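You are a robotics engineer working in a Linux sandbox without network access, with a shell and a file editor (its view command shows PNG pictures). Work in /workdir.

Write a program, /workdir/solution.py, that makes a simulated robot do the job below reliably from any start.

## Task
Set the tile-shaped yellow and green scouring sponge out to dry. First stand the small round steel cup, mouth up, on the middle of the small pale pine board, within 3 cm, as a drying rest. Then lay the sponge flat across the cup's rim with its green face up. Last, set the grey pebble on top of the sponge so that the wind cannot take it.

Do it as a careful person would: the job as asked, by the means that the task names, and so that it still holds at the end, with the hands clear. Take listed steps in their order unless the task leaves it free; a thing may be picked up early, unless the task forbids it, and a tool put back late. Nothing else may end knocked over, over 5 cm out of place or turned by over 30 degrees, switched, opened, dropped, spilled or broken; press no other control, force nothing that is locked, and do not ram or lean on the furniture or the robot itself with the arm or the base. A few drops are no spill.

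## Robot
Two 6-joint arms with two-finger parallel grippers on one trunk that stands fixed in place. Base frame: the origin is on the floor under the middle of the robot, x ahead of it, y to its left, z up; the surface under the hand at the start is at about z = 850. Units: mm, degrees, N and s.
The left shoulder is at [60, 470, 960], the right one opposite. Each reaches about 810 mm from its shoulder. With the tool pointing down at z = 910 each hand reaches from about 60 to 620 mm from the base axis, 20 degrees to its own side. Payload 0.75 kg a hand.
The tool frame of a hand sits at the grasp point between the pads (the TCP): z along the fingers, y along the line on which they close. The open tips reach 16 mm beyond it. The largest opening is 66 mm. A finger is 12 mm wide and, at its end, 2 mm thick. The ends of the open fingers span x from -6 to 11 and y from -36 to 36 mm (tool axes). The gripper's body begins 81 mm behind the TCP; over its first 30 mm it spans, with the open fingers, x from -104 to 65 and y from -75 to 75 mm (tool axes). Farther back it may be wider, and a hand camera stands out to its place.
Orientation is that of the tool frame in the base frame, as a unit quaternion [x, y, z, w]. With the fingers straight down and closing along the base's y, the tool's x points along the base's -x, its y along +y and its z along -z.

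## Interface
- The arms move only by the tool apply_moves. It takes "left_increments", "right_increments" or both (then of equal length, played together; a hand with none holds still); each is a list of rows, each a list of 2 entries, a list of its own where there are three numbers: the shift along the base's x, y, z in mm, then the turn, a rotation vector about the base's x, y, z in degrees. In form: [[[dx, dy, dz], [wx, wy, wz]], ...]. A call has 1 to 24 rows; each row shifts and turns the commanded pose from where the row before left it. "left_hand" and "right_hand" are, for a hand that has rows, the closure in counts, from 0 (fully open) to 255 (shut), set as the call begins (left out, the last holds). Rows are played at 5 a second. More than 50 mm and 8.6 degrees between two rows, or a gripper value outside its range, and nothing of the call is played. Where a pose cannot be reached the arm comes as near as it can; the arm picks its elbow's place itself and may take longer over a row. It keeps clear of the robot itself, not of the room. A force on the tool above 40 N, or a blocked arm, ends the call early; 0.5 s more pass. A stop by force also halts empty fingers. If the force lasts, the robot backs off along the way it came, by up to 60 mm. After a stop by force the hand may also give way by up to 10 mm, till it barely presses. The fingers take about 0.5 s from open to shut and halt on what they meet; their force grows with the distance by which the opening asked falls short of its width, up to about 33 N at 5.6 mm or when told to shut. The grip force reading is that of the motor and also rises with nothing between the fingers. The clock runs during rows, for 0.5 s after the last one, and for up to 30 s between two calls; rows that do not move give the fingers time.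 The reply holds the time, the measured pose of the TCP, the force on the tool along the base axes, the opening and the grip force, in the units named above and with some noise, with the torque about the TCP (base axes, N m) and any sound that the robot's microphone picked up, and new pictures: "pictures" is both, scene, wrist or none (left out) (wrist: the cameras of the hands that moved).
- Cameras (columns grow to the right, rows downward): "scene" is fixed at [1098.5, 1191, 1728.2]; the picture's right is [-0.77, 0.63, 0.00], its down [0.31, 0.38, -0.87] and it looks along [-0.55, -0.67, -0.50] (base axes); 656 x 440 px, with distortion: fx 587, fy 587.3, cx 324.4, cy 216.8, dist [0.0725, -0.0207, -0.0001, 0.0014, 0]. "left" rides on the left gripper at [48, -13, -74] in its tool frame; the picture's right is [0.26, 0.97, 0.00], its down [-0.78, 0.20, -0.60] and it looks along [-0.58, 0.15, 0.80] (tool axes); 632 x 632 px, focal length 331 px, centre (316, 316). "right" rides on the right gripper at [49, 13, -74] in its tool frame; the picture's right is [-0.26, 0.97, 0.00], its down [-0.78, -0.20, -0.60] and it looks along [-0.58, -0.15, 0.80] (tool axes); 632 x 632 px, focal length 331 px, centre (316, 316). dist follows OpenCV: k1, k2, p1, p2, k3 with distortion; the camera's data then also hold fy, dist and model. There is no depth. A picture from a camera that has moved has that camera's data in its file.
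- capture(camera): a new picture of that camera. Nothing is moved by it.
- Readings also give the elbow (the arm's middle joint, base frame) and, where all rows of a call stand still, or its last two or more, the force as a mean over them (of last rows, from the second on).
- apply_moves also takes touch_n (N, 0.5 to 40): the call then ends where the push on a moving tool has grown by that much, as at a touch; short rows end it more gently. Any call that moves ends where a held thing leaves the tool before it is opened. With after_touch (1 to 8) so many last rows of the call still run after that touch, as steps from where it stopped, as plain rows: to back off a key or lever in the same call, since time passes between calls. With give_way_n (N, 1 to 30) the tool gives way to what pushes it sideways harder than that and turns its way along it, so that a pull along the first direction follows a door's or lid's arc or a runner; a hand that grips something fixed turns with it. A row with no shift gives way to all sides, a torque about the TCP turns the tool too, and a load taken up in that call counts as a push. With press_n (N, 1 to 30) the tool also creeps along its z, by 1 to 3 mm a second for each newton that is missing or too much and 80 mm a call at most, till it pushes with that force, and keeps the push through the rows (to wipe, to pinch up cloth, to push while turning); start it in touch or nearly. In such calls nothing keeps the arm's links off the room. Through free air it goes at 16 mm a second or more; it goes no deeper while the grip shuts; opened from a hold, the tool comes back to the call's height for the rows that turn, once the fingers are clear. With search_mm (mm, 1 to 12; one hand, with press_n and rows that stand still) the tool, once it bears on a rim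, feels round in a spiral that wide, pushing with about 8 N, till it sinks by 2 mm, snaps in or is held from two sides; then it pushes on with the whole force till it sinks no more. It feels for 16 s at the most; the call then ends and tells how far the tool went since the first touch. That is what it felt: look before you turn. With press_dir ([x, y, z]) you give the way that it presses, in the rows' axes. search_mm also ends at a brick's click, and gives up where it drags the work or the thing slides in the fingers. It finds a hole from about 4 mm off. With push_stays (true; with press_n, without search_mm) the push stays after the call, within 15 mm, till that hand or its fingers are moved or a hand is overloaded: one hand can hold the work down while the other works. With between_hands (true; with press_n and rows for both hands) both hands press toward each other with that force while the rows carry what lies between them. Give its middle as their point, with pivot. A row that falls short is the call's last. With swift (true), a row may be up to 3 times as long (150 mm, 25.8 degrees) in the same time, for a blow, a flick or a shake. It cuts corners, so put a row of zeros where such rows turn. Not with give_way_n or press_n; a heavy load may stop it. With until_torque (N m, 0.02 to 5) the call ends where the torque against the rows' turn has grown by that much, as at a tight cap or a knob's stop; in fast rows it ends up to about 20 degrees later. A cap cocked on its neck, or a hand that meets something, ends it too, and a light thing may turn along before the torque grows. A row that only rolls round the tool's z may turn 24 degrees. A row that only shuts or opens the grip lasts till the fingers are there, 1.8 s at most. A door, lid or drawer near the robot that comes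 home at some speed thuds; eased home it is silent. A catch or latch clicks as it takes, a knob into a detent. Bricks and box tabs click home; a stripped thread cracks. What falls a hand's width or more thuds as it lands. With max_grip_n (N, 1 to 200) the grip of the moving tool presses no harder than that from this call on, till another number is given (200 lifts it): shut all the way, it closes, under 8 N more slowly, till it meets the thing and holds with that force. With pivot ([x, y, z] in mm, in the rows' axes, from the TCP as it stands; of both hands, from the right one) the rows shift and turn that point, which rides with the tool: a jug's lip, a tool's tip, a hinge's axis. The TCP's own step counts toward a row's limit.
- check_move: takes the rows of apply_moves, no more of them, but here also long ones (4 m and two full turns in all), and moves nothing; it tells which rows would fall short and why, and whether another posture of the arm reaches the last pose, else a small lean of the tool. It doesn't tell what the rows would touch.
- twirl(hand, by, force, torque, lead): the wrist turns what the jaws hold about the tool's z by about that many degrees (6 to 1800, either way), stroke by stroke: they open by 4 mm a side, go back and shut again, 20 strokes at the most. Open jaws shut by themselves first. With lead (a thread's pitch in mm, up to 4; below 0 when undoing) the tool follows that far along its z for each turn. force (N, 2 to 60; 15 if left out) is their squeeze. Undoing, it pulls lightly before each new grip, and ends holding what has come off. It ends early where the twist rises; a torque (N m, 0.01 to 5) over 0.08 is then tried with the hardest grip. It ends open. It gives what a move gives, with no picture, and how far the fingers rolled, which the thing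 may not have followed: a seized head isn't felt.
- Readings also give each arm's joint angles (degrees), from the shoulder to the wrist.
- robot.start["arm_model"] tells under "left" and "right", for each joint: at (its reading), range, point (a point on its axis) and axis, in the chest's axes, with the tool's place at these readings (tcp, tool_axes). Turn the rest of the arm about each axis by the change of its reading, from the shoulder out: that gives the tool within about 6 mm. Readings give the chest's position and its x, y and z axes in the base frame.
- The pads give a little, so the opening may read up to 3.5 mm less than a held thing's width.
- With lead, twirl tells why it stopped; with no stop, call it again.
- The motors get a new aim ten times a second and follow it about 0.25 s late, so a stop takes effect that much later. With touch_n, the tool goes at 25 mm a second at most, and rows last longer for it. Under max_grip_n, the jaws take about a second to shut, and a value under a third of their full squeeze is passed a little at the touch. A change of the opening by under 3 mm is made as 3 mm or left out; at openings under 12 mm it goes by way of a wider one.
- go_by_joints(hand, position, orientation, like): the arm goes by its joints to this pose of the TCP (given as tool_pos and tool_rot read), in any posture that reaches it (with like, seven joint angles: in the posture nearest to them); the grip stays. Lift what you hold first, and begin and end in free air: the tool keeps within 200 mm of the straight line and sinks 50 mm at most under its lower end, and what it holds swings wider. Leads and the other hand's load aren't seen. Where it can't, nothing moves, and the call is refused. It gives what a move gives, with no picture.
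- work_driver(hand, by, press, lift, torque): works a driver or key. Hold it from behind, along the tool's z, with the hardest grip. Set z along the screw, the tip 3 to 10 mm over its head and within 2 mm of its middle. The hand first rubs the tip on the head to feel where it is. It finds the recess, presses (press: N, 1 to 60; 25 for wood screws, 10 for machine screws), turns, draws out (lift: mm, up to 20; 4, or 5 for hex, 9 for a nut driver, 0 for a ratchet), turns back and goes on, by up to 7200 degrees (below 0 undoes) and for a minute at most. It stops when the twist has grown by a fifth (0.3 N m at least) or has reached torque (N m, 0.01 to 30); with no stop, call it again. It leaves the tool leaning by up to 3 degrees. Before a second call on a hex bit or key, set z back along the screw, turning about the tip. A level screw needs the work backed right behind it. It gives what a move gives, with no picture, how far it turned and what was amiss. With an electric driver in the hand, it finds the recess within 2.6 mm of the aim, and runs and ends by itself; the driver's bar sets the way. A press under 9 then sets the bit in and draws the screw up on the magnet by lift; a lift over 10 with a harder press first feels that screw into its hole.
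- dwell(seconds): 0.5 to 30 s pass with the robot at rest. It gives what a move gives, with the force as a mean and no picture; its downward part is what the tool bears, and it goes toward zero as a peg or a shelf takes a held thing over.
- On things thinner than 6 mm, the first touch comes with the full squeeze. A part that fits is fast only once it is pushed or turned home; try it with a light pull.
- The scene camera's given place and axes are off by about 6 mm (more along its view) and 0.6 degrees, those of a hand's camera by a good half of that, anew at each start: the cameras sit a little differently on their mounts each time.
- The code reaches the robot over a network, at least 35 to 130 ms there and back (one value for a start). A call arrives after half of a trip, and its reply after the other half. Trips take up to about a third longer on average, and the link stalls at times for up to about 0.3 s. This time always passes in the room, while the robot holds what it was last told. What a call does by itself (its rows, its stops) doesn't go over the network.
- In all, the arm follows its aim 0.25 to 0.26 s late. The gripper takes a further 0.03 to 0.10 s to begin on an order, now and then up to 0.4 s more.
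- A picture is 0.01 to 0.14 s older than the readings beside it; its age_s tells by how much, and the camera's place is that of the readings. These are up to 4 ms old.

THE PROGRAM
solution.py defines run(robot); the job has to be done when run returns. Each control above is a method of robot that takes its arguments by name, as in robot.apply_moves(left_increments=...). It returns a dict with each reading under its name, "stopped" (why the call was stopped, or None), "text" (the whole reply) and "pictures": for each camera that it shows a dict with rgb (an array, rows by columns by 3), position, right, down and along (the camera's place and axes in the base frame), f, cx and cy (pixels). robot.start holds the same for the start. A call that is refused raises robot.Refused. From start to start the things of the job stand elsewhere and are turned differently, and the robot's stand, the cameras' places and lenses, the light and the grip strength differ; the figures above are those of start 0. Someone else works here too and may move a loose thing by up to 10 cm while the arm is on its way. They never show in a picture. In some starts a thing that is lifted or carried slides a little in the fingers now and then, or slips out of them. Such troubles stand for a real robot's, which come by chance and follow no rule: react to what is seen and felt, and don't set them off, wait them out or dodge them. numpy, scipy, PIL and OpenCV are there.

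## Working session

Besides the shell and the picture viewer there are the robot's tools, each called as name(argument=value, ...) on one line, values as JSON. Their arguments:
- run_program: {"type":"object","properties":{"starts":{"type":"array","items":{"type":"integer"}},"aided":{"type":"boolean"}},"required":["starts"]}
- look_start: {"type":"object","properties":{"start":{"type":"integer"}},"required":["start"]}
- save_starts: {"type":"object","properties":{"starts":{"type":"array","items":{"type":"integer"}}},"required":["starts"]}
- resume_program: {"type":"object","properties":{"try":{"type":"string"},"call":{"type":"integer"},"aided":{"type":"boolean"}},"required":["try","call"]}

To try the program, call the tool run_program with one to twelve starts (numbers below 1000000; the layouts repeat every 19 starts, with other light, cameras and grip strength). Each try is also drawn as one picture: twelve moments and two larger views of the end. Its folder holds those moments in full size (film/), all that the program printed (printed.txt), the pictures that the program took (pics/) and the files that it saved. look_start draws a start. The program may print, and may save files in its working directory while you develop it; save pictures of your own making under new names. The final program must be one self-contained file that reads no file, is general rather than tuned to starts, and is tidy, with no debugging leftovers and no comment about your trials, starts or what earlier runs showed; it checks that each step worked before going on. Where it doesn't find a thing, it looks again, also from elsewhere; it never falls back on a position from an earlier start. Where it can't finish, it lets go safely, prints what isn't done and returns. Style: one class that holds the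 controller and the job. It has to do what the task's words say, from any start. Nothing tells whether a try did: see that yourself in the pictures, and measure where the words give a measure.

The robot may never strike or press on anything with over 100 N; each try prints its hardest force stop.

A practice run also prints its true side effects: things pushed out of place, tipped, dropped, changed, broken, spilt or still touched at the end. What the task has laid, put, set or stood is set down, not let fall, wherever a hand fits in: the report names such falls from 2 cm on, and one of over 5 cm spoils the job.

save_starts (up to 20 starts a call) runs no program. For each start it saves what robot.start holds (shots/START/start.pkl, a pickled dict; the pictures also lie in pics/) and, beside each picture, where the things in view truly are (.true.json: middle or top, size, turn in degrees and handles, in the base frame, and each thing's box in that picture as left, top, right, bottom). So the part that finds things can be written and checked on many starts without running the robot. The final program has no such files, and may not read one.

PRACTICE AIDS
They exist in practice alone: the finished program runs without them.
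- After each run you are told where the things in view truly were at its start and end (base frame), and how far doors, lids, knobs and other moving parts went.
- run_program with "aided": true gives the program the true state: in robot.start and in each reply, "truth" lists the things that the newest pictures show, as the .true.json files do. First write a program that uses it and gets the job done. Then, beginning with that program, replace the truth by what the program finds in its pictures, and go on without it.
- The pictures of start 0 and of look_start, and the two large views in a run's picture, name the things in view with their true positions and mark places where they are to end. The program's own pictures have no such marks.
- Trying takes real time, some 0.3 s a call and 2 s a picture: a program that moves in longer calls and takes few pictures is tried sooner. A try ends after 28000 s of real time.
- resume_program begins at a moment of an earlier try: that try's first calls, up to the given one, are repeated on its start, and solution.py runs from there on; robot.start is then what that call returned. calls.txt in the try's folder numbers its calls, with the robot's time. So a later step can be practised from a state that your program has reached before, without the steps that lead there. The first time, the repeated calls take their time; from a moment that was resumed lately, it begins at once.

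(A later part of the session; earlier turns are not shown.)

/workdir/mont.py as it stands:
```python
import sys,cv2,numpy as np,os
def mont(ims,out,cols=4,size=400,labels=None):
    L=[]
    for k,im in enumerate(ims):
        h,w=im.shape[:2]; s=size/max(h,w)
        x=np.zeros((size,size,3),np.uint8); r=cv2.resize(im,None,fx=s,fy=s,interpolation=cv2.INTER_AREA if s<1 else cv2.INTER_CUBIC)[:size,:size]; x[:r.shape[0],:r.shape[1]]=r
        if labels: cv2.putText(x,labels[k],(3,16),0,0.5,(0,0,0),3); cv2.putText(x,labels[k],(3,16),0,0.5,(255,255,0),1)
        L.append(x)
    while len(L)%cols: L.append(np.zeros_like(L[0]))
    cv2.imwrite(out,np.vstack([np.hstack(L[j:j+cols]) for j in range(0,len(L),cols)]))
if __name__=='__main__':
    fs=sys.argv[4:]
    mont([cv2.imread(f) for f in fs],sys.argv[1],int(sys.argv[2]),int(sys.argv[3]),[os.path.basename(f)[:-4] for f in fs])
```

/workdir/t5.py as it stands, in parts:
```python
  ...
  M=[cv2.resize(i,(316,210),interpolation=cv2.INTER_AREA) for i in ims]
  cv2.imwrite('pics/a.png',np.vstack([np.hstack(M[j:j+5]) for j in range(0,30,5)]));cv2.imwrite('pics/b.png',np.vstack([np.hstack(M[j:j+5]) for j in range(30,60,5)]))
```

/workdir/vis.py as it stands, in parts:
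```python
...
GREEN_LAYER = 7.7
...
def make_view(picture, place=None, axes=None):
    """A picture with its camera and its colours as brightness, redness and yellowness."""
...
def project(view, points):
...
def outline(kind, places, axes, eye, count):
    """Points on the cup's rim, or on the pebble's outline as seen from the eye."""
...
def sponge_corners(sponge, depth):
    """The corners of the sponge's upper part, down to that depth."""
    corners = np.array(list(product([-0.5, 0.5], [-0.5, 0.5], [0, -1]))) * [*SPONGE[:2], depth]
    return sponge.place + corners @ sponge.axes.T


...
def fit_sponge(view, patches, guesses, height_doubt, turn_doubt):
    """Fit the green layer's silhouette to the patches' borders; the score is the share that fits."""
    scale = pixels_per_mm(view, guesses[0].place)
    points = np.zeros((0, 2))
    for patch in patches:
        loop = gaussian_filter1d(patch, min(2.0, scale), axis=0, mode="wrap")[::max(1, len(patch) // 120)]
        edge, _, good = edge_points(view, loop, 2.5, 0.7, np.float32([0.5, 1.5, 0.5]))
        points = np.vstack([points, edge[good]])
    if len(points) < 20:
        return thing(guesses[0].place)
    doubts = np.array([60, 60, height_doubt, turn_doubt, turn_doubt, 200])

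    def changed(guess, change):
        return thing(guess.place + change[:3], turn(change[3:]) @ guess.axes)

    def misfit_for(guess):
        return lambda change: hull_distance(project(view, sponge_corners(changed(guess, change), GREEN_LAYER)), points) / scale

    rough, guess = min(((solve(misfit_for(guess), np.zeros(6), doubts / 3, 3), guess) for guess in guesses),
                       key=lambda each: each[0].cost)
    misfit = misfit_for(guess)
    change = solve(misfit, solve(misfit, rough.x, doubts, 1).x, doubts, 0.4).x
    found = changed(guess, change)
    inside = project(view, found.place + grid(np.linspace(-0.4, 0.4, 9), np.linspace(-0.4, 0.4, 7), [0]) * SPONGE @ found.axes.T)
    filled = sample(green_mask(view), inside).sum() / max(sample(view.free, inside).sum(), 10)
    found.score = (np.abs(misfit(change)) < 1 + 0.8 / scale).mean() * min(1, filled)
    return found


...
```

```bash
                self.recover()


STACK = ["cup", "sponge", "pebble"]
DETOUR_COST = 25.0


def run(robot):
    SpongeDrying(robot).run()
E
cat > devtail.py <<'E'


# ================================================================ development logging
import pickle, traceback
np.set_printoptions(suppress=True, linewidth=200, precision=1)
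NAME = {"cup": "pastry ring", "pebble": "cloth weight", "sponge": "scouring sponge", "board": "pine board"}
def _log(*a):
    with open("log.txt", "a") as f: print(*a, file=f)
class Spy:
    def __init__(s, r): s.r = r; s.start = r.start; s.Refused = r.Refused; s.T = {}; s.n = 0; s.see(r.start)
    def see(s, r):
        for o in r.get("truth") or []: s.T[o["name"]] = o
        return r
    def apply_moves(s, **k):
        s.n += 1; r = s.r.apply_moves(**k)
        if r["stopped"] or "short" in r["text"] or "reach" in r["text"]: _log("   TEXT", r["text"][:400].replace("\n", " | "))
        return s.see(r)
    def capture(s, **k): s.n += 1; return s.see(s.r.capture(**k))
class Dev(SpongeDrying):
    def __init__(s, r):
        s.views = []; s.fits = []; super().__init__(Spy(r))
    def true(s, kind):
        o = s.robot.T.get(NAME[kind])
        if not o: return None
        if "corners" in o: return np.mean(o["corners"], 0) + UP
        return np.array(o["centre"]) + UP * {"cup": 15.5, "pebble": 0.5, "board": 8}[kind]
    def capture(s, c):
        p = super().capture(c); s.rgb = p["rgb"]; s.pic = p; return p
    def hand_view(s, h):
        v = super().hand_view(h); v.n = s.robot.n; s.view = v
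        s.views.append(dict(n=v.n, hand=h, pic=s.pic, place=v.place, axes=v.axes, free=v.free, tcp=s.tcp(h), tool=s.axes(h), width=s.width(h), held=s.held and (s.held.kind, s.held_pose().__dict__), truth=dict(s.robot.T), fits=[]))
        return v
    def rec(s, how, kind, f, guess):
        if s.views: s.views[-1]["fits"].append((how, kind, f and f.__dict__, guess))
        t = s.true(kind)
        _log(f"#{s.robot.n} {how} {kind}", "NONE" if f is None else f"{f.place} sc {f.score:.2f} slant {slant(f.axes[:, 2]):.1f} yaw {heading_of(f.axes[:, 0]) % 180:.0f}" + ("" if t is None else f" -true {f.place - t}"))
        return f
    def search(s, v, kind, around, *a): return s.rec("search", kind, super().search(v, kind, around, *a), dict(place=around))
    def follow(s, v, kind, g): return s.rec("follow", kind, super().follow(v, kind, g), dict(g.__dict__))
    def shift(s, h, d, *a):
        super().shift(h, d, *a); _log(f"      #{s.robot.n} {h[0]} by {d} at {s.tcp(h)} lag {s.lag[h]} w {s.width(h)} q5 {s.now[h + '_joint angles'][4:6]}")
    def set_fingers(s, h, *a, **k):
        super().set_fingers(h, *a, **k); _log(f"#{s.robot.n} fingers {h} {s.width(h)} F {s.now[h + '_grasp_force']}")
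        if s.width(h) < 62 or s.tcp(h)[2] < 975: s.peek(h)
    def peek(s, h):
        if PEEK:
            c = s.camera[h]; n = c.pictures; c.pictures = 99; s.hand_view(h); c.pictures = n
            _log("   true", {k: s.true(k) for k in STACK}, [s.robot.T.get(NAME[k], {}).get("tilt") for k in STACK], "tcp", s.tcp(h))
    def lower(s, h, *a, **k):
        r = super().lower(h, *a, **k); _log(f"#{s.robot.n} lowered, met {r}, over goal {s.tcp(h) - a[0]}")
        if s.held: s.peek(h)
        return r
    def plan(s, *a):
        p = super().plan(*a); _log(f"#{s.robot.n} t={s.now['time']} PLAN", {k: (round(float(v), 1) if isinstance(v, float) else v) for k, v in p.__dict__.items()}); return p
    def survey(s):
        v = super().survey(); _log(f"#{s.robot.n} survey board", s.board.place, {k: x.place for k, x in s.known.items()}, "shift", s.scene_shift); return v
    def recover(s):
        _log(f"#{s.robot.n} TROUBLE", traceback.format_exc().splitlines()[-1]); super().recover()
def run(robot):
    d = Dev(robot)
    try: d.run()
    except Exception: _log(traceback.format_exc()); print(traceback.format_exc()[-600:])
    finally:
        for v in d.views: v["free"] = np.packbits(v["free"] > .5); v["pic"] = dict(v["pic"], rgb=cv2.imencode(".png", v["pic"]["rgb"])[1])
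        pickle.dump(d.views, open("views.pkl", "wb")); _log("END t", d.now["time"], "calls", d.robot.n)
PEEK = True
E
cat vis.py job.py devtail.py > solution.py
cat > t7.py <<'E'
from lib import *
import solution as S, time
from solution import *
class R: pass
for i in range(19):
    r=R(); r.start=start(i); j=SpongeDrying(r); T=truth(i); b=T['pine board']
    j.board=thing(np.r_[b['centre'][:2],865],turn(UP*(b['yaw']+90)))
    k=np.array(T['scouring sponge']['corners']); e=k[1]-k[0]
    if np.linalg.norm(e)<70: e=k[2]-k[1]
    j.known={'cup':thing(np.r_[T['pastry ring']['centre'][:2],881]),'sponge':thing(k.mean(0)+UP,turn(UP*heading_of(e))),'pebble':thing(T['cloth weight']['centre'],turn(UP*T['cloth weight']['yaw']))}
    g=j.board.place; o=f'{i}'; t=time.time()
    for kind in STACK:
        for _ in range(3):
            p=j.plan(kind,g); o+=f" | {kind[0]} {p.hand[0]} t{p.tilt} {(p.take+180)%360-180:.0f}>{p.put:.0f} c{p.cost:.0f}"
            if p.spot is None: break
            o+=f' via {p.spot[:2].round()}'; j.known[kind]=thing(p.spot+UP*PLACE_HEIGHT[kind],turn(UP*p.put))
        g=g+UP*PLACE_HEIGHT[kind]; j.known[kind]=thing(g)
    print(o,round(time.time()-t,1))
E
python3 t7.py
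```

```text
0 [(([12. , 16.5, -0. ]), (0.54), -2)]
1 [(([15. ,  7.4, -0.1]), (0.96), 1)]
2 [(([-7. , -3.5, -0. ]), (0.73), -1)]
3 [(([-14.3,   2.4,  -0.1]), (0.83), 0)]
4 [(([-2.4, -8.3, -0. ]), (0.99), 0)]
5 [(([ 0.9, 30.3, -0. ]), (0.43), -1)]
6 [(([-3. , -2.2, -0. ]), (0.54), -1)]
7 [(([ -4.7, -15.3,  -0.1]), (0.64), 1)]
8 [(([ -4.2, -13.4,  -0. ]), (0.94), 0)]
9 [(([-4.4, 11.8, -0.1]), (0.98), 0)]
10 [(([-1.8, -5.2, -0.1]), (0.98), -1)]
11 [(([ 10.4, -40.4,   0. ]), (1.0), -3)]
12 [(([21.2, 11.4, -0.1]), (0.81), -1)]
13 [(([ 3.9, -8.6, -0.1]), (0.86), 0), (([-165.1,  -88.5,    0. ]), (0.49), -25)]
14 [(([-6.9,  1.6, -0.2]), (1.0), 0)]
15 [(([-6.7,  4.9, -0.1]), (0.91), 0), (([-218.2,   94.4,   -0. ]), (0.39), 90)]
16 [(([ 0.2, -7.5, -0.1]), (0.9), 0)]
17 [(([ 5.7,  2. , -0.1]), (0.89), -2)]
18 [(([ 0.2, -9.4, -0.1]), (1.0), 0)]
19 [(([-4.6, 13. , -0.1]), (0.94), 0)]
runs/004_start12
  e|0|130 (([-2.6, -1.6, -6.8]), 1.0, -3, ([ 2.1, -0.6])) 0.1
  ge|0|55 (([-0.1, -1.3, -2.5]), 1.0, -4, ([ 1.7, -0.4])) 0.1
  e|20|55 (([-0.5, -4.6, -3.9]), 1.0, -4, ([ 1.3, -1.9])) 0.1
  |30|110 (([-1.9, -4.8, -7.9]), 1.0, -4, ([ 1.4, -2.2])) 0.1
  e|30|55 (([-0.5, -5.7, -5.1]), 1.0, -4, ([ 1.3, -2. ])) 0.1
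  e|45|55 (([-0.3, -9.7, -5.5]), 1.0, -4, ([ 0.6, -2.7])) 0.1
  e|30|70 (([-1.1, -5. , -5.9]), 1.0, -4, ([ 1.3, -2.1])) 0.1
  e|30|70 (([ 2.8, -3.4, -4. ]), 1.0, -4, ([ 1.6, -2.8])) 0.1
  e|30|70 (([3.2, 0.9, 1.7]), 1.0, -3, ([ 2.4, -2.1])) 0.1
  ge|0|70 (([ 0.3,  1.5, -1.6]), 1.0, -3, ([ 2. , -0.4])) 0.1
  ge|0|70 (([-0.3, -1.4, -2.3]), 1.0, -4, ([ 1.8, -0.6])) 0.1
runs/004_start16
0 | c l t30 -21>-64 c2 | s r t35 90>45 c3 | p l t35 -99>-44 c9 0.1
1 | c l t40 -22>-66 c6 | s r t30 -54>41 c4 | p l t45 -108>-46 c16 0.1
2 | c l t40 -34>-37 c6 | s r t30 83>42 c3 | p l t45 23>-57 c14 0.1
3 | c l t40 -54>-53 c5 | s r t25 12>43 c1 | p r t45 46>23 c13 0.1
4 | c l t25 -28>-50 c0 | s r t30 -62>48 c4 | p l t30 22>-50 c5 0.1
5 | c l t25 -32>-38 c0 | s r t30 -10>49 c2 | p l t30 -37>-58 c3 0.1
6 | c l t35 -17>-60 c2 | s l t35 -78>-40 c0 | p l t40 27>-40 c10 0.1
7 | c l t40 -11>-76 c5 | s r t30 -10>43 c2 | p r t30 75>43 c4 0.1
8 | c l t35 -53>-36 c3 | s r t30 -36>45 c4 | p r t40 69>25 c9 0.1
9 | c l t25 -25>-53 c0 | s r t30 24>55 c0 | p l t15 -72>-53 c1 0.1
10 | c l t40 -45>-48 c4 | s r t25 6>43 c1 | p l t40 -15>-48 c10 0.1
11 | c l t25 -25>-35 c1 | s r t30 5>48 c0 | p l t30 -89>-55 c6 0.2
12 | c l t35 10>-68 c31 via [517. -40.] | c r t25 43>14 c1 | s r t30 -23>34 c1 | p l t20 24>240 c39 via [484.  89.] | p r t40 60>34 c7 0.8
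13 | c l t35 -9>-48 c2 | s r t30 25>44 c0 | p l t40 -24>-48 c11 0.2
14 | c l t20 -38>-48 c25 via [474.   7.] | c r t20 69>38 c0 | s r t30 63>38 c2 | p r t35 15>38 c9 0.6
15 | c l t30 -34>-75 c3 | s r t30 13>45 c0 | p l t40 -84>-55 c8 0.2
16 | c l t35 -24>-67 c3 | s r t30 99>43 c4 | p r t45 53>43 c11 0.2
17 | c l t45 -47>-25 c9 | s r t30 23>40 c2 | p l t15 -24>240 c37 via [475. 105.] | p r t40 60>40 c9 0.4
18 | c l t40 -31>-73 c4 | s r t30 -29>43 c3 | p l t45 16>-53 c13 0.2
```

```bash
cd /workdir; sed -i 's|< 1 + 0.8 / scale|< 0.8 + 1.5 / scale|' vis.py; cat vis.py job.py devtail.py > solution.py
```

```text
(no output)
```

run_program(starts=[0,4,9], aided=true)

```text
start 0: the program ran to its end; ended at 172 s after 141 calls; force stops 0; side effects: none; picture: runs/005_start0/film.png
truly, at the start (base frame, mm): pastry ring middle [557.0, 279.0, 865.0], turned -51.0 degrees; pine board middle [541.0, 7.0, 857.0], turned -96.0 degrees; scouring sponge middle [528.0, -211.0, 865.0]; cloth weight middle [379.0, 233.0, 867.0], turned 81.0 degrees
truly, at the end (base frame, mm): pastry ring middle [540.0, 28.0, 880.0], turned -76.0 degrees; pine board middle [541.0, 7.0, 857.0], turned -96.0 degrees; scouring sponge middle [527.0, 35.0, 911.0]; cloth weight middle [529.0, 35.0, 942.0], turned 133.0 degrees
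cup off [ 0. 27. 31.]

start 4: the program ran to its end; ended at 309 s after 252 calls; force stops 0; side effects: none; picture: runs/005_start4/film.png
truly, at the start (base frame, mm): pastry ring middle [554.0, 212.0, 865.0], turned 36.0 degrees; pine board middle [465.0, -19.0, 857.0], turned -122.0 degrees; scouring sponge middle [549.0, -333.0, 865.0]; cloth weight middle [439.0, 213.0, 867.0], turned -158.0 degrees
truly, at the end (base frame, mm): pastry ring middle [470.0, -14.0, 880.0], turned 14.0 degrees; pine board middle [465.0, -19.0, 857.0], turned -122.0 degrees; scouring sponge middle [547.0, -316.0, 865.0]; cloth weight middle [439.0, 213.0, 867.0], turned -158.0 degrees
cup off [ 0.  -1.5 31. ]
Trying again: the right hand was stopped: stopped in row 2 (right hand): the held thing left the tool; the commanded pose is now the measured one
Trying again: the right hand was stopped: stopped in row 1 (right hand): the held thing left the tool; the commanded pose is now the measured one
Trying again: the right hand was stopped: stopped in row 1 (right hand): the held thing left the tool; the commanded pose is now the measured one
Trying again: the right hand was stopped: stopped in row 3 (right hand): the held thing left the tool; the commanded pose is now the measured one
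Trying again: the right hand was stopped: stopped in row 1 (right hand): the held thing left the tool; the commanded pose is now the measured one
Trying again: the right hand was stopped: stopped in row 1 (right hand): the held thing left the tool; the commanded pose is now the measured one
Trying again: the right hand was stopped: stopped in row 2 (right hand): the held thing left the tool; the commanded pose is now the measured one
Trying again: the right hand was stopped: stopped in row 3 (right hand): the held thing left the tool; the commanded pose is now the measured one

start 9: the program ran to its end; ended at 313 s after 279 calls; force stops 0; side effects: none; picture: runs/005_start9/film.png
truly, at the start (base frame, mm): pastry ring middle [644.0, 195.0, 865.0], turned -111.0 degrees; pine board middle [406.0, 18.0, 857.0], turned 101.0 degrees; scouring sponge middle [580.0, -268.0, 865.0]; cloth weight middle [384.0, 239.0, 867.0], turned -72.0 degrees
truly, at the end (base frame, mm): pastry ring middle [411.0, 18.0, 880.0], turned -110.0 degrees; pine board middle [406.0, 18.0, 857.0], turned 101.0 degrees; scouring sponge middle [578.0, -274.0, 865.0]; cloth weight middle [384.0, 239.0, 867.0], turned -72.0 degrees; tomato sauce tub middle [1000.0, -320.0, 924.0], turned 90.0 degrees; tomato sauce tub lid middle [1000.0, -320.0, 996.0], turned 90.0 degrees
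cup off [ 3.   1.5 31. ]
Trying again: the right hand was stopped: stopped in row 2 (right hand): the held thing left the tool; the commanded pose is now the measured one
Trying again: the right hand was stopped: stopped in row 2 (right hand): the held thing left the tool; the commanded pose is now the measured one
Trying again: the right hand was stopped: stopped in row 2 (right hand): the held thing left the tool; the commanded pose is now the measured one
Trying again: the right hand was stopped: stopped in row 2 (right hand): the held thing left the tool; the commanded pose is now the measured one
Trying again: the right hand was stopped: stopped in row 2 (right hand): the held thing left the tool; the commanded pose is now the measured one
Trying again: the right hand was stopped: stopped in row 4 (right hand): the held thing left the tool; the commanded pose is now the measured one
Trying again: the right hand was stopped: stopped in row 4 (right hand): the held thing left the tool; the commanded pose is now the measured one
Trying again: the right hand was stopped: stopped in row 2 (right hand): the held thing left the tool; the commanded pose is now the measured one
```

```bash
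cd /workdir; cat > show.py <<'E'
import sys,pickle,numpy as np,cv2
from vis import *
from mont import mont
def load(d): 
    V=pickle.load(open(f'runs/{d}/views.pkl','rb'))
    for w in V:
        w['pic']['rgb']=cv2.imdecode(w['pic']['rgb'],1); w['free']=np.unpackbits(w['free'])[:632*632].reshape(632,632).astype(np.float32)
    return V
def view(w):
    v=make_view(w['pic'],w['place'],w['axes']); v.free=w['free'].copy(); return v
def dots(im,v,k,f,col):
    f=SimpleNamespace(**f); P=sponge_corners(f,GREEN_LAYER) if k=='sponge' else outline(k,f.place,f.axes,v.place,24)
    for q in project(v,P): cv2.circle(im,tuple(np.clip(q,-99,999).round().astype(int)),4,col,-1)
def draw(w):
    v=view(w); im=(w['pic']['rgb'][...,::-1]*(.7+.3*v.free[...,None])).astype(np.uint8).copy()
    if w['held']: dots(im,v,*w['held'],(255,255,0))
    for how,k,f,g in w['fits']:
        if f: dots(im,v,k,f,(255,0,255))
    return im
if __name__=='__main__':
    V=load(sys.argv[1]); a,b=(int(sys.argv[2]),int(sys.argv[3])) if len(sys.argv)>2 else (0,9999)
    V=[w for w in V if a<=w['n']<=b]; size=int(sys.argv[4]) if len(sys.argv)>4 else 260
    M=[]
    for w in V:
        im=cv2.resize(draw(w)[:470],(size,size*470//632),interpolation=cv2.INTER_AREA); t=f"{w['n']} {w['hand'][0]} {w['width']:.0f}"
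        cv2.putText(im,t,(3,14),0,.5,(0,0,0),3); cv2.putText(im,t,(3,14),0,.5,(0,255,255),1); M.append(im)
    c=min(len(M),1600//size)
    while len(M)%c: M.append(M[0]*0)
    cv2.imwrite('pics/a.png',np.vstack([np.hstack(M[j:j+c]) for j in range(0,len(M),c)]))
E
python3 show.py 005_start0; cut -c1-150 runs/005_start0/log.txt | sed 's/array//g'
```

```text
      #1 l by [   4.1 -228.7   -6.5] at [ 302.3  521.  1086.8] lag [-2.3 -1.  -1.8] w 66.0 q5 [-0.5, 95.6]
      #2 l by [ -2.3  -1.  -16.8] at [ 299.4  519.5 1070. ] lag [-1.7 -0.5 -1.8] w 66.0 q5 [-0.4, 91.4]
      #3 r by [ -45.2 -441.5   50. ] at [ 299.8 -520.9 1087.8] lag [ 0.2  0.9 -2.8] w 66.0 q5 [1.0, 95.9]
      #4 r by [  0.2   0.9 -17.8] at [ 301.8 -520.1 1072.2] lag [-1.6  1.  -5. ] w 66.0 q5 [0.5, 92.1]
#5 survey board [549.  17. 865.] {'cup': ([565.5, 287. , 881. ]), 'sponge': ([ 537.8, -194.7,  880. ]), 'pebble': ([391.5, 246.5, 867.5
#5 t=8.1 PLAN {'cost': 1.6, 'kind': 'cup', 'hand': 'left', 'tilt': 30, 'side': -1, 'take': -19.9, 'put': -62.8, 'spot': None}
      #6 l by [ 238.3 -222.   -48.6] at [ 534.9  299.6 1017.2] lag [ 0.7 -2.9  2. ] w 66.0 q5 [-0.1, 95.3]
#7 search cup [554.2 275.6 878.7] sc 0.96 slant 8.4 yaw 0 -true [-2.8 -3.4 -1.8]
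#8 t=13.6 PLAN {'cost': 1.0, 'kind': 'cup', 'hand': 'left', 'tilt': 30, 'side': 1, 'take': -19.5, 'put': -43.0, 'spot': None}
      #9 l by [  2.4  36.3 -56.9] at [537.1 331.4 949.7] lag [ 0.8  1.6 12.6] w 66.0 q5 [20.3, 36.9]
#10 follow cup [557.2 290.9 877.1] sc 0.96 slant 8.1 yaw 0 -true [ 0.2 11.9 -3.4]
#11 fingers left 46.0 F 0.0
   true {'cup': ([557. , 279. , 880.5]), 'sponge': ([ 528., -211.,  880.]), 'pebble': ([379. , 233. , 867.5])} [0, None, 0] tcp [536.9 
      #13 l by [ 32.9 -18.4 -13.7] at [567.3 314.6 948.1] lag [3.4 0.4 0.5] w 46.0 q5 [4.3, 38.6]
      #14 l by [  2.5  -1.2 -12. ] at [569.4 314.3 936.2] lag [ 3.8 -0.5  0.4] w 46.0 q5 [3.8, 40.1]
#15 follow cup [559.2 279.6 882.5] sc 0.81 slant 1.3 yaw 180 -true [2.2 0.6 2. ]
      #16 l by [ -2.2  -4.3 -10.4] at [569.9 309.1 930.7] lag [ 1.1  0.4 -4.5] w 46.0 q5 [2.2, 37.9]
      #17 l by [-2.7  0.9 -7.9] at [568.5 309.7 923.1] lag [-0.2  0.7 -4.7] w 46.0 q5 [1.4, 37.1]
      #18 l by [-1.3  0.3 -4.5] at [566.7 309.3 918. ] lag [ 0.4  1.4 -4.1] w 46.0 q5 [1.4, 36.4]
      #19 l by [ 0.5  0.7 -4. ] at [566.5 308.2 914.5] lag [ 1.1  3.1 -4.6] w 46.0 q5 [2.1, 35.3]
      #20 l by [ 0.7  1.8 -1.3] at [566.9 311.4 912.8] lag [ 1.4  1.7 -4.2] w 46.0 q5 [2.4, 35.0]
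#20 lowered, met False, over goal [-0.3  1.4 -0.4]
#21 follow cup [558.9 280.2 883.4] sc 0.81 slant 0.7 yaw 180 -true [1.9 1.2 2.9]
      #22 l by [  1.    0.3 -16.1] at [568.4 311.5 896.6] lag [ 0.9  1.9 -4.1] w 46.0 q5 [2.1, 33.5]
      #23 l by [-0.5  0.2 -8.8] at [567.9 311.8 888.3] lag [ 0.9  1.8 -4.6] w 46.0 q5 [3.0, 33.1]
      #24 l by [-0.  -0.1 -5.1] at [568.  312.  882.6] lag [ 0.8  1.5 -4. ] w 46.0 q5 [3.1, 31.3]
      #25 l by [-0.1 -0.3 -4. ] at [568.1 312.  878.1] lag [ 0.5  1.2 -3.5] w 46.0 q5 [3.1, 30.8]
      #26 l by [-0.2 -0.3 -1. ] at [568.  312.  876.5] lag [ 0.4  0.8 -2.9] w 46.0 q5 [3.1, 30.6]
#26 lowered, met False, over goal [ 0.1  0.3 -0.6]
#27 fingers left 9.0 F 22.7
   true {'cup': ([558. , 281. , 880.5]), 'sponge': ([ 528., -211.,  880.]), 'pebble': ([379. , 233. , 867.5])} [0, None, 0] tcp [567.8 
      #29 l by [ 0.   0.  49.7] at [563.2 315.2 901.4] lag [ 5.  -1.3 21.1] w 7.5 q5 [2.6, 38.3]
      #30 l by [ 4.6 -2.1  9.1] at [569.9 313.9 914.4] lag [ 2.9 -2.1 17.2] w 6.5 q5 [2.3, 40.2]
      #31 l by [ -6.  -88.   -3.9] at [566.3 226.7 926.6] lag [ 0.5 -2.8  1.1] w 6.2 q5 [0.7, 39.6]
      #32 l by [ -6.3 -87.9  -8. ] at [560.  138.9 917.3] lag [ 0.5 -3.   2.4] w 6.2 q5 [1.6, 45.4]
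      #33 l by [ -3.9 -87.3  -6.8] at [555.8  51.4 910.9] lag [ 0.8 -2.8  2. ] w 6.2 q5 [2.3, 54.4]
      #34 l by [  0.3   0.2 -10.1] at [557.6  49.2 906.4] lag [-0.7 -0.4 -3.6] w 6.2 q5 [2.1, 52.7]
      #35 l by [-1.5  2.4 -8.1] at [559.   52.4 900.9] lag [-3.6 -1.2 -6.1] w 6.5 q5 [2.2, 51.9]
      #36 l by [-2.9 -0.8 -5.6] at [558.7  52.2 900.4] lag [ -6.2  -1.8 -11.2] w 6.5 q5 [2.4, 51.8]
      #37 l by [0.  0.  5.1] at [558.3  52.1 900.4] lag [-5.8 -1.7 -6.1] w 6.5 q5 [2.5, 51.9]
#37 lowered, met True, over goal [ 2.2  0.5 11.9]
   true {'cup': ([539. ,  28. , 901.5]), 'sponge': ([ 528., -211.,  880.]), 'pebble': ([379. , 233. , 867.5])} [11, None, 0] tcp [558.3
#39 fingers left 29.8 F 0.1
   true {'cup': ([540. ,  28. , 895.5]), 'sponge': ([ 528., -211.,  880.]), 'pebble': ([379. , 233. , 867.5])} [0, None, 0] tcp [557.5 
      #41 l by [ 0.   0.  63.1] at [550.3  53.5 938.1] lag [ 1.4 -2.9 18.9] w 29.8 q5 [2.1, 63.5]
      #42 l by [ 7.2 -1.2  6.9] at [556.1  49.4 962.8] lag [2.8 0.  1.1] w 29.8 q5 [2.1, 66.9]
#43 fingers left 65.8 F 0.0
   true {'cup': ([540. ,  28. , 895.5]), 'sponge': ([ 528., -211.,  880.]), 'pebble': ([379. , 233. , 867.5])} [0, None, 0] tcp [556.7 
      #45 l by [-64.7  20.   63. ] at [ 498.    66.9 1004.8] lag [-3.3  2.5 21.8] w 65.8 q5 [0.3, 82.7]
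      #46 l by [-6.   2.4 20.7] at [ 494.6   68.8 1021.8] lag [-5.9  3.  25.5] w 65.8 q5 [0.3, 83.1]
#47 search cup [539.4  22.4 894.6] sc 0.99 slant 3.5 yaw 0 -true [-0.6 -5.6 -0.9]
      #48 l by [-194.6  451.2   63.2] at [ 297.7  520.5 1111.5] lag [-3.6  2.5 -1. ] w 65.8 q5 [1.9, 96.4]
      #49 l by [  2.3  -0.5 -41.5] at [ 296.4  522.2 1074.3] lag [-0.   0.3 -5.3] w 65.8 q5 [0.7, 90.7]
#50 survey board [535.8  26.1 865. ] {'sponge': ([ 524.6, -185.8,  880. ]), 'pebble': ([378.3, 255.6, 867.5]), 'cup': ([534.5,  28.4, 8
#50 t=63.4 PLAN {'cost': 2.9, 'kind': 'sponge', 'hand': 'right', 'tilt': 35, 'side': 0, 'take': 85.4, 'put': 46.4, 'spot': None}
      #51 r by [199.1 317.9 -53.4] at [ 496.  -201.9 1018.8] lag [ 1.4  1.4 -3.8] w 66.0 q5 [-0.5, 98.0]
      #52 r by [  3.    0.4 -13.8] at [ 500.  -199.  1008.4] lag [ 0.4 -1.  -7.2] w 66.0 q5 [-0.1, 95.2]
#53 search sponge [ 522.1 -211.3  876.3] sc 1.00 slant 4.9 yaw 87 -true [-5.9 -0.3 -3.7]
#53 t=69.8 PLAN {'cost': 3.3, 'kind': 'sponge', 'hand': 'right', 'tilt': 35, 'side': 0, 'take': 87.4, 'put': 46.4, 'spot': None}
      #54 r by [ 30.8 -58.8 -45.8] at [ 531.3 -260.5  959.7] lag [-0.   1.7 -4.3] w 66.0 q5 [32.7, 75.8]
#55 follow sponge [ 534.7 -211.6  883.7] sc 1.00 slant 1.8 yaw 88 -true [ 6.7 -0.6  3.7]
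      #56 r by [  0.3  31.3 -24.1] at [ 533.1 -232.7  938.1] lag [-1.5  5.1 -6.8] w 66.0 q5 [40.0, 68.6]
#57 follow sponge [ 532.9 -212.4  885.9] sc 1.00 slant 0.1 yaw 87 -true [ 4.9 -1.4  5.9]
      #58 r by [ -1.1   2.2 -10.2] at [ 530.7 -230.3  925.1] lag [-0.2  4.9 -4. ] w 66.0 q5 [40.5, 65.6]
      #59 r by [ 1.3 -0.2 -4.3] at [ 531.  -229.4  920.9] lag [ 0.8  3.9 -4.1] w 66.0 q5 [40.9, 65.2]
      #60 r by [ 1.  -1.1 -4. ] at [ 531.2 -229.7  916.6] lag [ 1.6  3.1 -3.8] w 66.0 q5 [41.3, 65.2]
      #61 r by [ 0.8 -0.8 -1.1] at [ 531.6 -230.   915.2] lag [ 2.   2.6 -3.5] w 66.0 q5 [41.1, 65.1]
#61 lowered, met False, over goal [-0.4  0.5 -0.3]
#62 follow sponge [ 533.4 -212.3  886. ] sc 1.00 slant 0.3 yaw 87 -true [ 5.4 -1.3  6. ]
      #63 r by [  1.   -0.4 -16. ] at [ 533.4 -230.4  902.5] lag [ 1.2  2.6 -6.8] w 66.0 q5 [41.7, 63.0]
      #64 r by [ -0.8   0.  -10.3] at [ 533.3 -229.9  892.7] lag [ 0.4  2.2 -7.3] w 66.0 q5 [42.6, 62.2]
      #65 r by [-0.7 -0.5 -5.9] at [ 532.1 -230.3  886.9] lag [ 0.9  2.1 -7.3] w 66.0 q5 [43.0, 61.8]
      #66 r by [ 0.5 -0.1 -4. ] at [ 532.4 -230.5  881.9] lag [ 1.1  2.3 -6.3] w 66.0 q5 [43.0, 61.4]
      #67 r by [ 0.2  0.1 -2.2] at [ 532.8 -230.9  878.4] lag [ 0.8  2.8 -5.1] w 66.0 q5 [43.0, 61.0]
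#67 lowered, met False, over goal [ 0.2 -0.5 -1.3]
#68 fingers right 45.0 F 4.2
   true {'cup': ([540. ,  28. , 895.5]), 'sponge': ([ 528.2, -210.2,  873.2]), 'pebble': ([379. , 233. , 867.5])} [0, None, 0] tcp [ 53
      #70 r by [ 0.   0.  48.1] at [ 530.2 -232.4  901.1] lag [ 3.4  4.2 19.8] w 45.0 q5 [40.5, 65.9]
      #71 r by [2.6 1.4 7.8] at [ 533.1 -231.2  909.2] lag [ 3.1  4.4 19.6] w 45.0 q5 [40.1, 67.1]
      #72 r by [-9.8 76.1 -0.3] at [ 526.3 -155.5  911.7] lag [ 0.1  4.9 16.8] w 45.0 q5 [38.7, 49.5]
      #73 r by [ 0.   0.  25.2] at [ 526.1 -154.5  931.7] lag [ 0.3  3.9 22. ] w 45.0 q5 [36.6, 52.2]
      #74 r by [ 0.2 -1.   5.2] at [ 525.  -154.9  936.4] lag [ 1.6  3.3 22.6] w 45.0 q5 [36.3, 52.8]
      #75 r by [-11.1  75.8   0.5] at [514.7 -80.9 957.8] lag [0.8 5.  1.7] w 45.0 q5 [24.2, 43.2]
      #76 r by [ 0.   0.  17.4] at [516.7 -79.9 968.3] lag [-1.2  4.   8.6] w 45.0 q5 [23.0, 45.5]
      #77 r by [-12.3  76.7  -3.4] at [503.2  -3.6 972.7] lag [0.  4.4 0.8] w 45.0 q5 [4.2, 49.2]
#78 search cup NONE
      #79 r by [ 12.9  12.7 -24.8] at [514.9  11.2 948.6] lag [1.3 2.3 0.2] w 45.0 q5 [4.1, 53.7]
#80 follow cup NONE
#80 search cup NONE
      #81 r by [  6.7   3.7 -13.7] at [520.   13.2 932.9] lag [2.9 4.  2.2] w 45.0 q5 [5.0, 53.6]
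      #82 r by [ 1.6  1.7 -9. ] at [524.   16.7 929.9] lag [ 0.6  2.2 -3.8] w 45.0 q5 [5.0, 51.8]
      #83 r by [-2.4 -1.8 -7.6] at [522.1  14.  916.2] lag [0.1 3.1 2.2] w 45.0 q5 [4.9, 50.0]
      #84 r by [-0.5  0.9 -4. ] at [521.8  14.9 915.9] lag [-0.   3.1 -1.5] w 45.0 q5 [4.5, 49.8]
      #85 r by [-0.2 -0.  -4. ] at [521.4  16.3 916.2] lag [ 0.2  1.7 -5.8] w 45.0 q5 [4.8, 49.5]
      #86 r by [0. 0. 8.] at [520.1  15.2 916.2] lag [1.5 2.8 2.2] w 45.0 q5 [4.8, 50.5]
#86 lowered, met True, over goal [-1.5  0.3  3.3]
   true {'cup': ([540. ,  28. , 895.5]), 'sponge': ([527.5,  35.2, 918. ]), 'pebble': ([379. , 233. , 867.5])} [0, None, 0] tcp [520.1 
#88 fingers right 66.0 F 0.1
   true {'cup': ([540. ,  28. , 895.5]), 'sponge': ([527.5,  35. , 925.8]), 'pebble': ([379. , 233. , 867.5])} [0, None, 0] tcp [520.3 
      #90 r by [ 0.   0.  54.8] at [521.5  16.8 972. ] lag [0.3 1.2 3.2] w 66.0 q5 [4.5, 61.8]
      #91 r by [ 0.   0.  15.9] at [521.4  16.7 987.4] lag [0.4 1.3 3.7] w 66.0 q5 [4.4, 65.4]
      #92 r by [-45.3 -47.8  45. ] at [ 483.7  -28.  1012.2] lag [-7.1 -1.8 23.9] w 66.0 q5 [3.2, 66.4]
      #93 r by [-7.6 -3.1 20.2] at [ 476.4  -31.3 1033. ] lag [-7.4 -1.5 23.3] w 66.0 q5 [3.8, 68.0]
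#94 search sponge [532.9  28.1 925.3] sc 1.00 slant 0.7 yaw 46 -true [ 5.4 -6.9 -0.5]
      #95 r by [-176.4 -488.7   52. ] at [ 297.6 -521.6 1108.3] lag [-5.   0.1  0. ] w 66.0 q5 [4.0, 100.1]
      #96 r by [  2.4   1.6 -38.3] at [ 298.2 -521.7 1073.2] lag [-3.2  1.8 -3.2] w 66.0 q5 [3.5, 94.1]
#97 survey board [535.8  26.1 865. ] {'pebble': ([379.8, 257.1, 867.5]), 'cup': ([534.5,  28.4, 891. ]), 'sponge': ([534. ,  28.9, 926.
#97 t=118.3 PLAN {'cost': 7.0, 'kind': 'pebble', 'hand': 'left', 'tilt': 30, 'side': 0, 'take': 260.0, 'put': -42.9, 'spot': None}
      #98 l by [  59.  -247.9  -66.1] at [ 354.8  273.7 1006.8] lag [-0.   0.3 -4.6] w 65.8 q5 [-0.1, 78.1]
      #99 l by [ -0.    0.  -14.3] at [356.2 270.2 995.5] lag [-1.4  3.8 -7.6] w 65.8 q5 [0.5, 74.8]
#100 search pebble [370.1 232.3 867.6] sc 0.97 slant 0.1 yaw 86 -true [-8.9 -0.7  0.1]
#100 t=123.2 PLAN {'cost': 6.1, 'kind': 'pebble', 'hand': 'left', 'tilt': 30, 'side': 0, 'take': 266.4, 'put': -42.9, 'spot': None}
      #101 l by [ 15.7 -10.5 -33.6] at [370.3 262.8 960. ] lag [ 0.1  0.7 -5.7] w 65.8 q5 [35.4, 62.3]
#102 follow pebble [380.2 232.  870.3] sc 0.89 slant 0.3 yaw 80 -true [ 1.2 -1.   2.8]
      #103 l by [ 10.1 -28.3 -27.4] at [380.7 237.4 931.9] lag [-0.2 -2.2 -5. ] w 65.8 q5 [37.1, 53.9]
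#104 follow pebble [380.  233.5 871. ] sc 0.90 slant 0.1 yaw 80 -true [1.  0.5 3.5]
      #105 l by [-0.5 -1.4 -9.2] at [380.2 235.5 924.6] lag [-0.2 -1.7 -6.9] w 65.8 q5 [37.2, 52.5]
      #106 l by [-0.   0.5 -6. ] at [379.8 234.8 918.1] lag [ 0.2 -0.5 -6.4] w 65.8 q5 [37.9, 52.3]
      #107 l by [ 0.4  1.2 -4. ] at [381.1 234.8 914.6] lag [-0.7  0.7 -6.9] w 65.8 q5 [38.3, 51.6]
      #108 l by [-0.9  1.2 -3.2] at [380.3 236.8 909.7] lag [-0.9 -0.1 -5.2] w 65.8 q5 [38.5, 50.4]
#108 lowered, met False, over goal [ 0.1  0.8 -1.7]
#109 follow pebble [380.7 234.7 872.1] sc 0.88 slant 0.3 yaw 81 -true [1.7 1.7 4.6]
      #110 l by [  0.6   0.4 -14.9] at [380.7 236.9 896.4] lag [-0.7  0.2 -6.8] w 65.8 q5 [39.4, 48.9]
      #111 l by [ 0.2  0.3 -9. ] at [380.  235.7 888. ] lag [ 0.2  1.7 -7.4] w 65.8 q5 [41.0, 47.7]
      #112 l by [ 0.9  1.5 -5.2] at [381.3 236.6 883.3] lag [-0.3  2.3 -7.9] w 65.8 q5 [41.5, 46.9]
      #113 l by [-0.4  0.6 -4. ] at [380.1 236.9 879. ] lag [ 0.5  2.6 -7.6] w 65.8 q5 [42.1, 46.2]
      #114 l by [ 0.8  0.3 -2.5] at [380.5 236.9 877.1] lag [ 0.8  2.9 -8.2] w 65.8 q5 [42.4, 46.0]
#114 lowered, met False, over goal [-0.4 -0.3  0.6]
#115 fingers left 48.5 F 22.8
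   true {'cup': ([540. ,  28. , 895.5]), 'sponge': ([527.5,  35. , 925.8]), 'pebble': ([377. , 234. , 868.5])} [0, None, 0] tcp [380.1 
      #117 l by [ 0.   0.  52.4] at [377.6 240.2 912.6] lag [3.3 0.1 6.9] w 48.5 q5 [37.1, 53.5]
      #118 l by [ 47.1 -66.   -4.9] at [425.5 175.  918.8] lag [ 2.5 -0.8 -4.3] w 48.5 q5 [32.2, 40.6]
      #119 l by [ 43.7 -64.1  -8. ] at [470.8 112.  907.4] lag [ 0.9 -1.8 -0.9] w 48.5 q5 [18.1, 35.3]
      #120 l by [  0.    0.  104.4] at [473.6 109.2 989.6] lag [-1.9  1.  21.4] w 48.5 q5 [13.1, 51.6]
      #121 l by [-2.8  2.8  9.4] at [470.9 111.  999.3] lag [-2.  2. 21.] w 48.5 q5 [12.9, 53.1]
      #122 l by [ 42.9 -63.3  -0.3] at [ 513.    49.2 1018.3] lag [-1.2  0.5  1.7] w 48.5 q5 [-1.4, 56.3]
#123 search sponge [524.   37.6 926.1] sc 1.00 slant 3.1 yaw 49 -true [-3.5  2.6  0.3]
      #124 l by [  8.1  -4.9 -35.8] at [519.2  43.4 982.3] lag [0.7 1.4 2. ] w 48.5 q5 [2.8, 59.8]
#125 follow sponge [528.5  37.1 927.2] sc 1.00 slant 0.1 yaw 49 -true [1.  2.1 1.5]
      #126 l by [  7.3  -4.6 -12.4] at [524.5  39.4 969.8] lag [2.7 0.8 2. ] w 48.5 q5 [2.9, 59.4]
      #127 l by [ 2.  -0.6 -9.9] at [528.5  37.7 963.8] lag [ 0.7  1.9 -1.8] w 48.5 q5 [3.2, 57.2]
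      #128 l by [-2.   1.1 -7.2] at [526.   38.9 952.2] lag [1.2 1.8 2.6] w 48.5 q5 [3.5, 55.9]
      #129 l by [ 0.5 -0.1 -4. ] at [527.5  40.3 950.5] lag [0.1 0.2 0.3] w 48.5 q5 [3.0, 55.6]
      #130 l by [-1.  -1.5 -4. ] at [528.1  38.7 949.6] lag [-1.5  0.3 -2.8] w 48.5 q5 [3.3, 54.7]
      #131 l by [0.  0.  5.4] at [527.1  39.5 948.5] lag [-0.5 -0.5  3.7] w 48.5 q5 [3.3, 55.0]
#131 lowered, met True, over goal [0.6 0.7 0.6]
   true {'cup': ([540. ,  28. , 895.5]), 'sponge': ([527.2,  35. , 925.8]), 'pebble': ([530. ,  36. , 942.5])} [0, None, 1] tcp [527.1 
#133 fingers left 66.0 F 0.1
   true {'cup': ([540. ,  28. , 895.5]), 'sponge': ([527. ,  35. , 925.5]), 'pebble': ([529. ,  35. , 942.5])} [0, None, 1] tcp [527.2 
      #135 l by [ 0.   0.  53.3] at [ 528.3   38.6 1005.3] lag [-1.6  0.5  0.1] w 66.0 q5 [2.8, 65.4]
      #136 l by [-59.9  55.   48.3] at [ 469.8   89.1 1038.1] lag [-3.   5.  15.6] w 66.0 q5 [3.4, 62.3]
      #137 l by [-1.4  4.5 15.5] at [ 469.2   93.3 1055.3] lag [-3.8  5.3 13.9] w 66.0 q5 [2.9, 62.2]
#138 search pebble [528.6  37.7 944. ] sc 1.00 slant 0.2 yaw 136 -true [-0.4  2.7  1.5]
      #139 l by [-169.2  426.7   29.7] at [ 301.3  523.1 1102.7] lag [-5.1  2.2 -3.8] w 66.0 q5 [2.6, 97.5]
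      #140 l by [ -1.3  -3.1 -32.7] at [ 298.   519.9 1070.1] lag [-3.1  2.3 -3.9] w 66.0 q5 [2.4, 92.4]
#141 survey board [532.8  26.1 865. ] {'cup': ([534.5,  28.4, 891. ]), 'sponge': ([528.4,  37. , 927.2]), 'pebble': ([528.6,  37.7, 944
END t 171.6 calls 141
```

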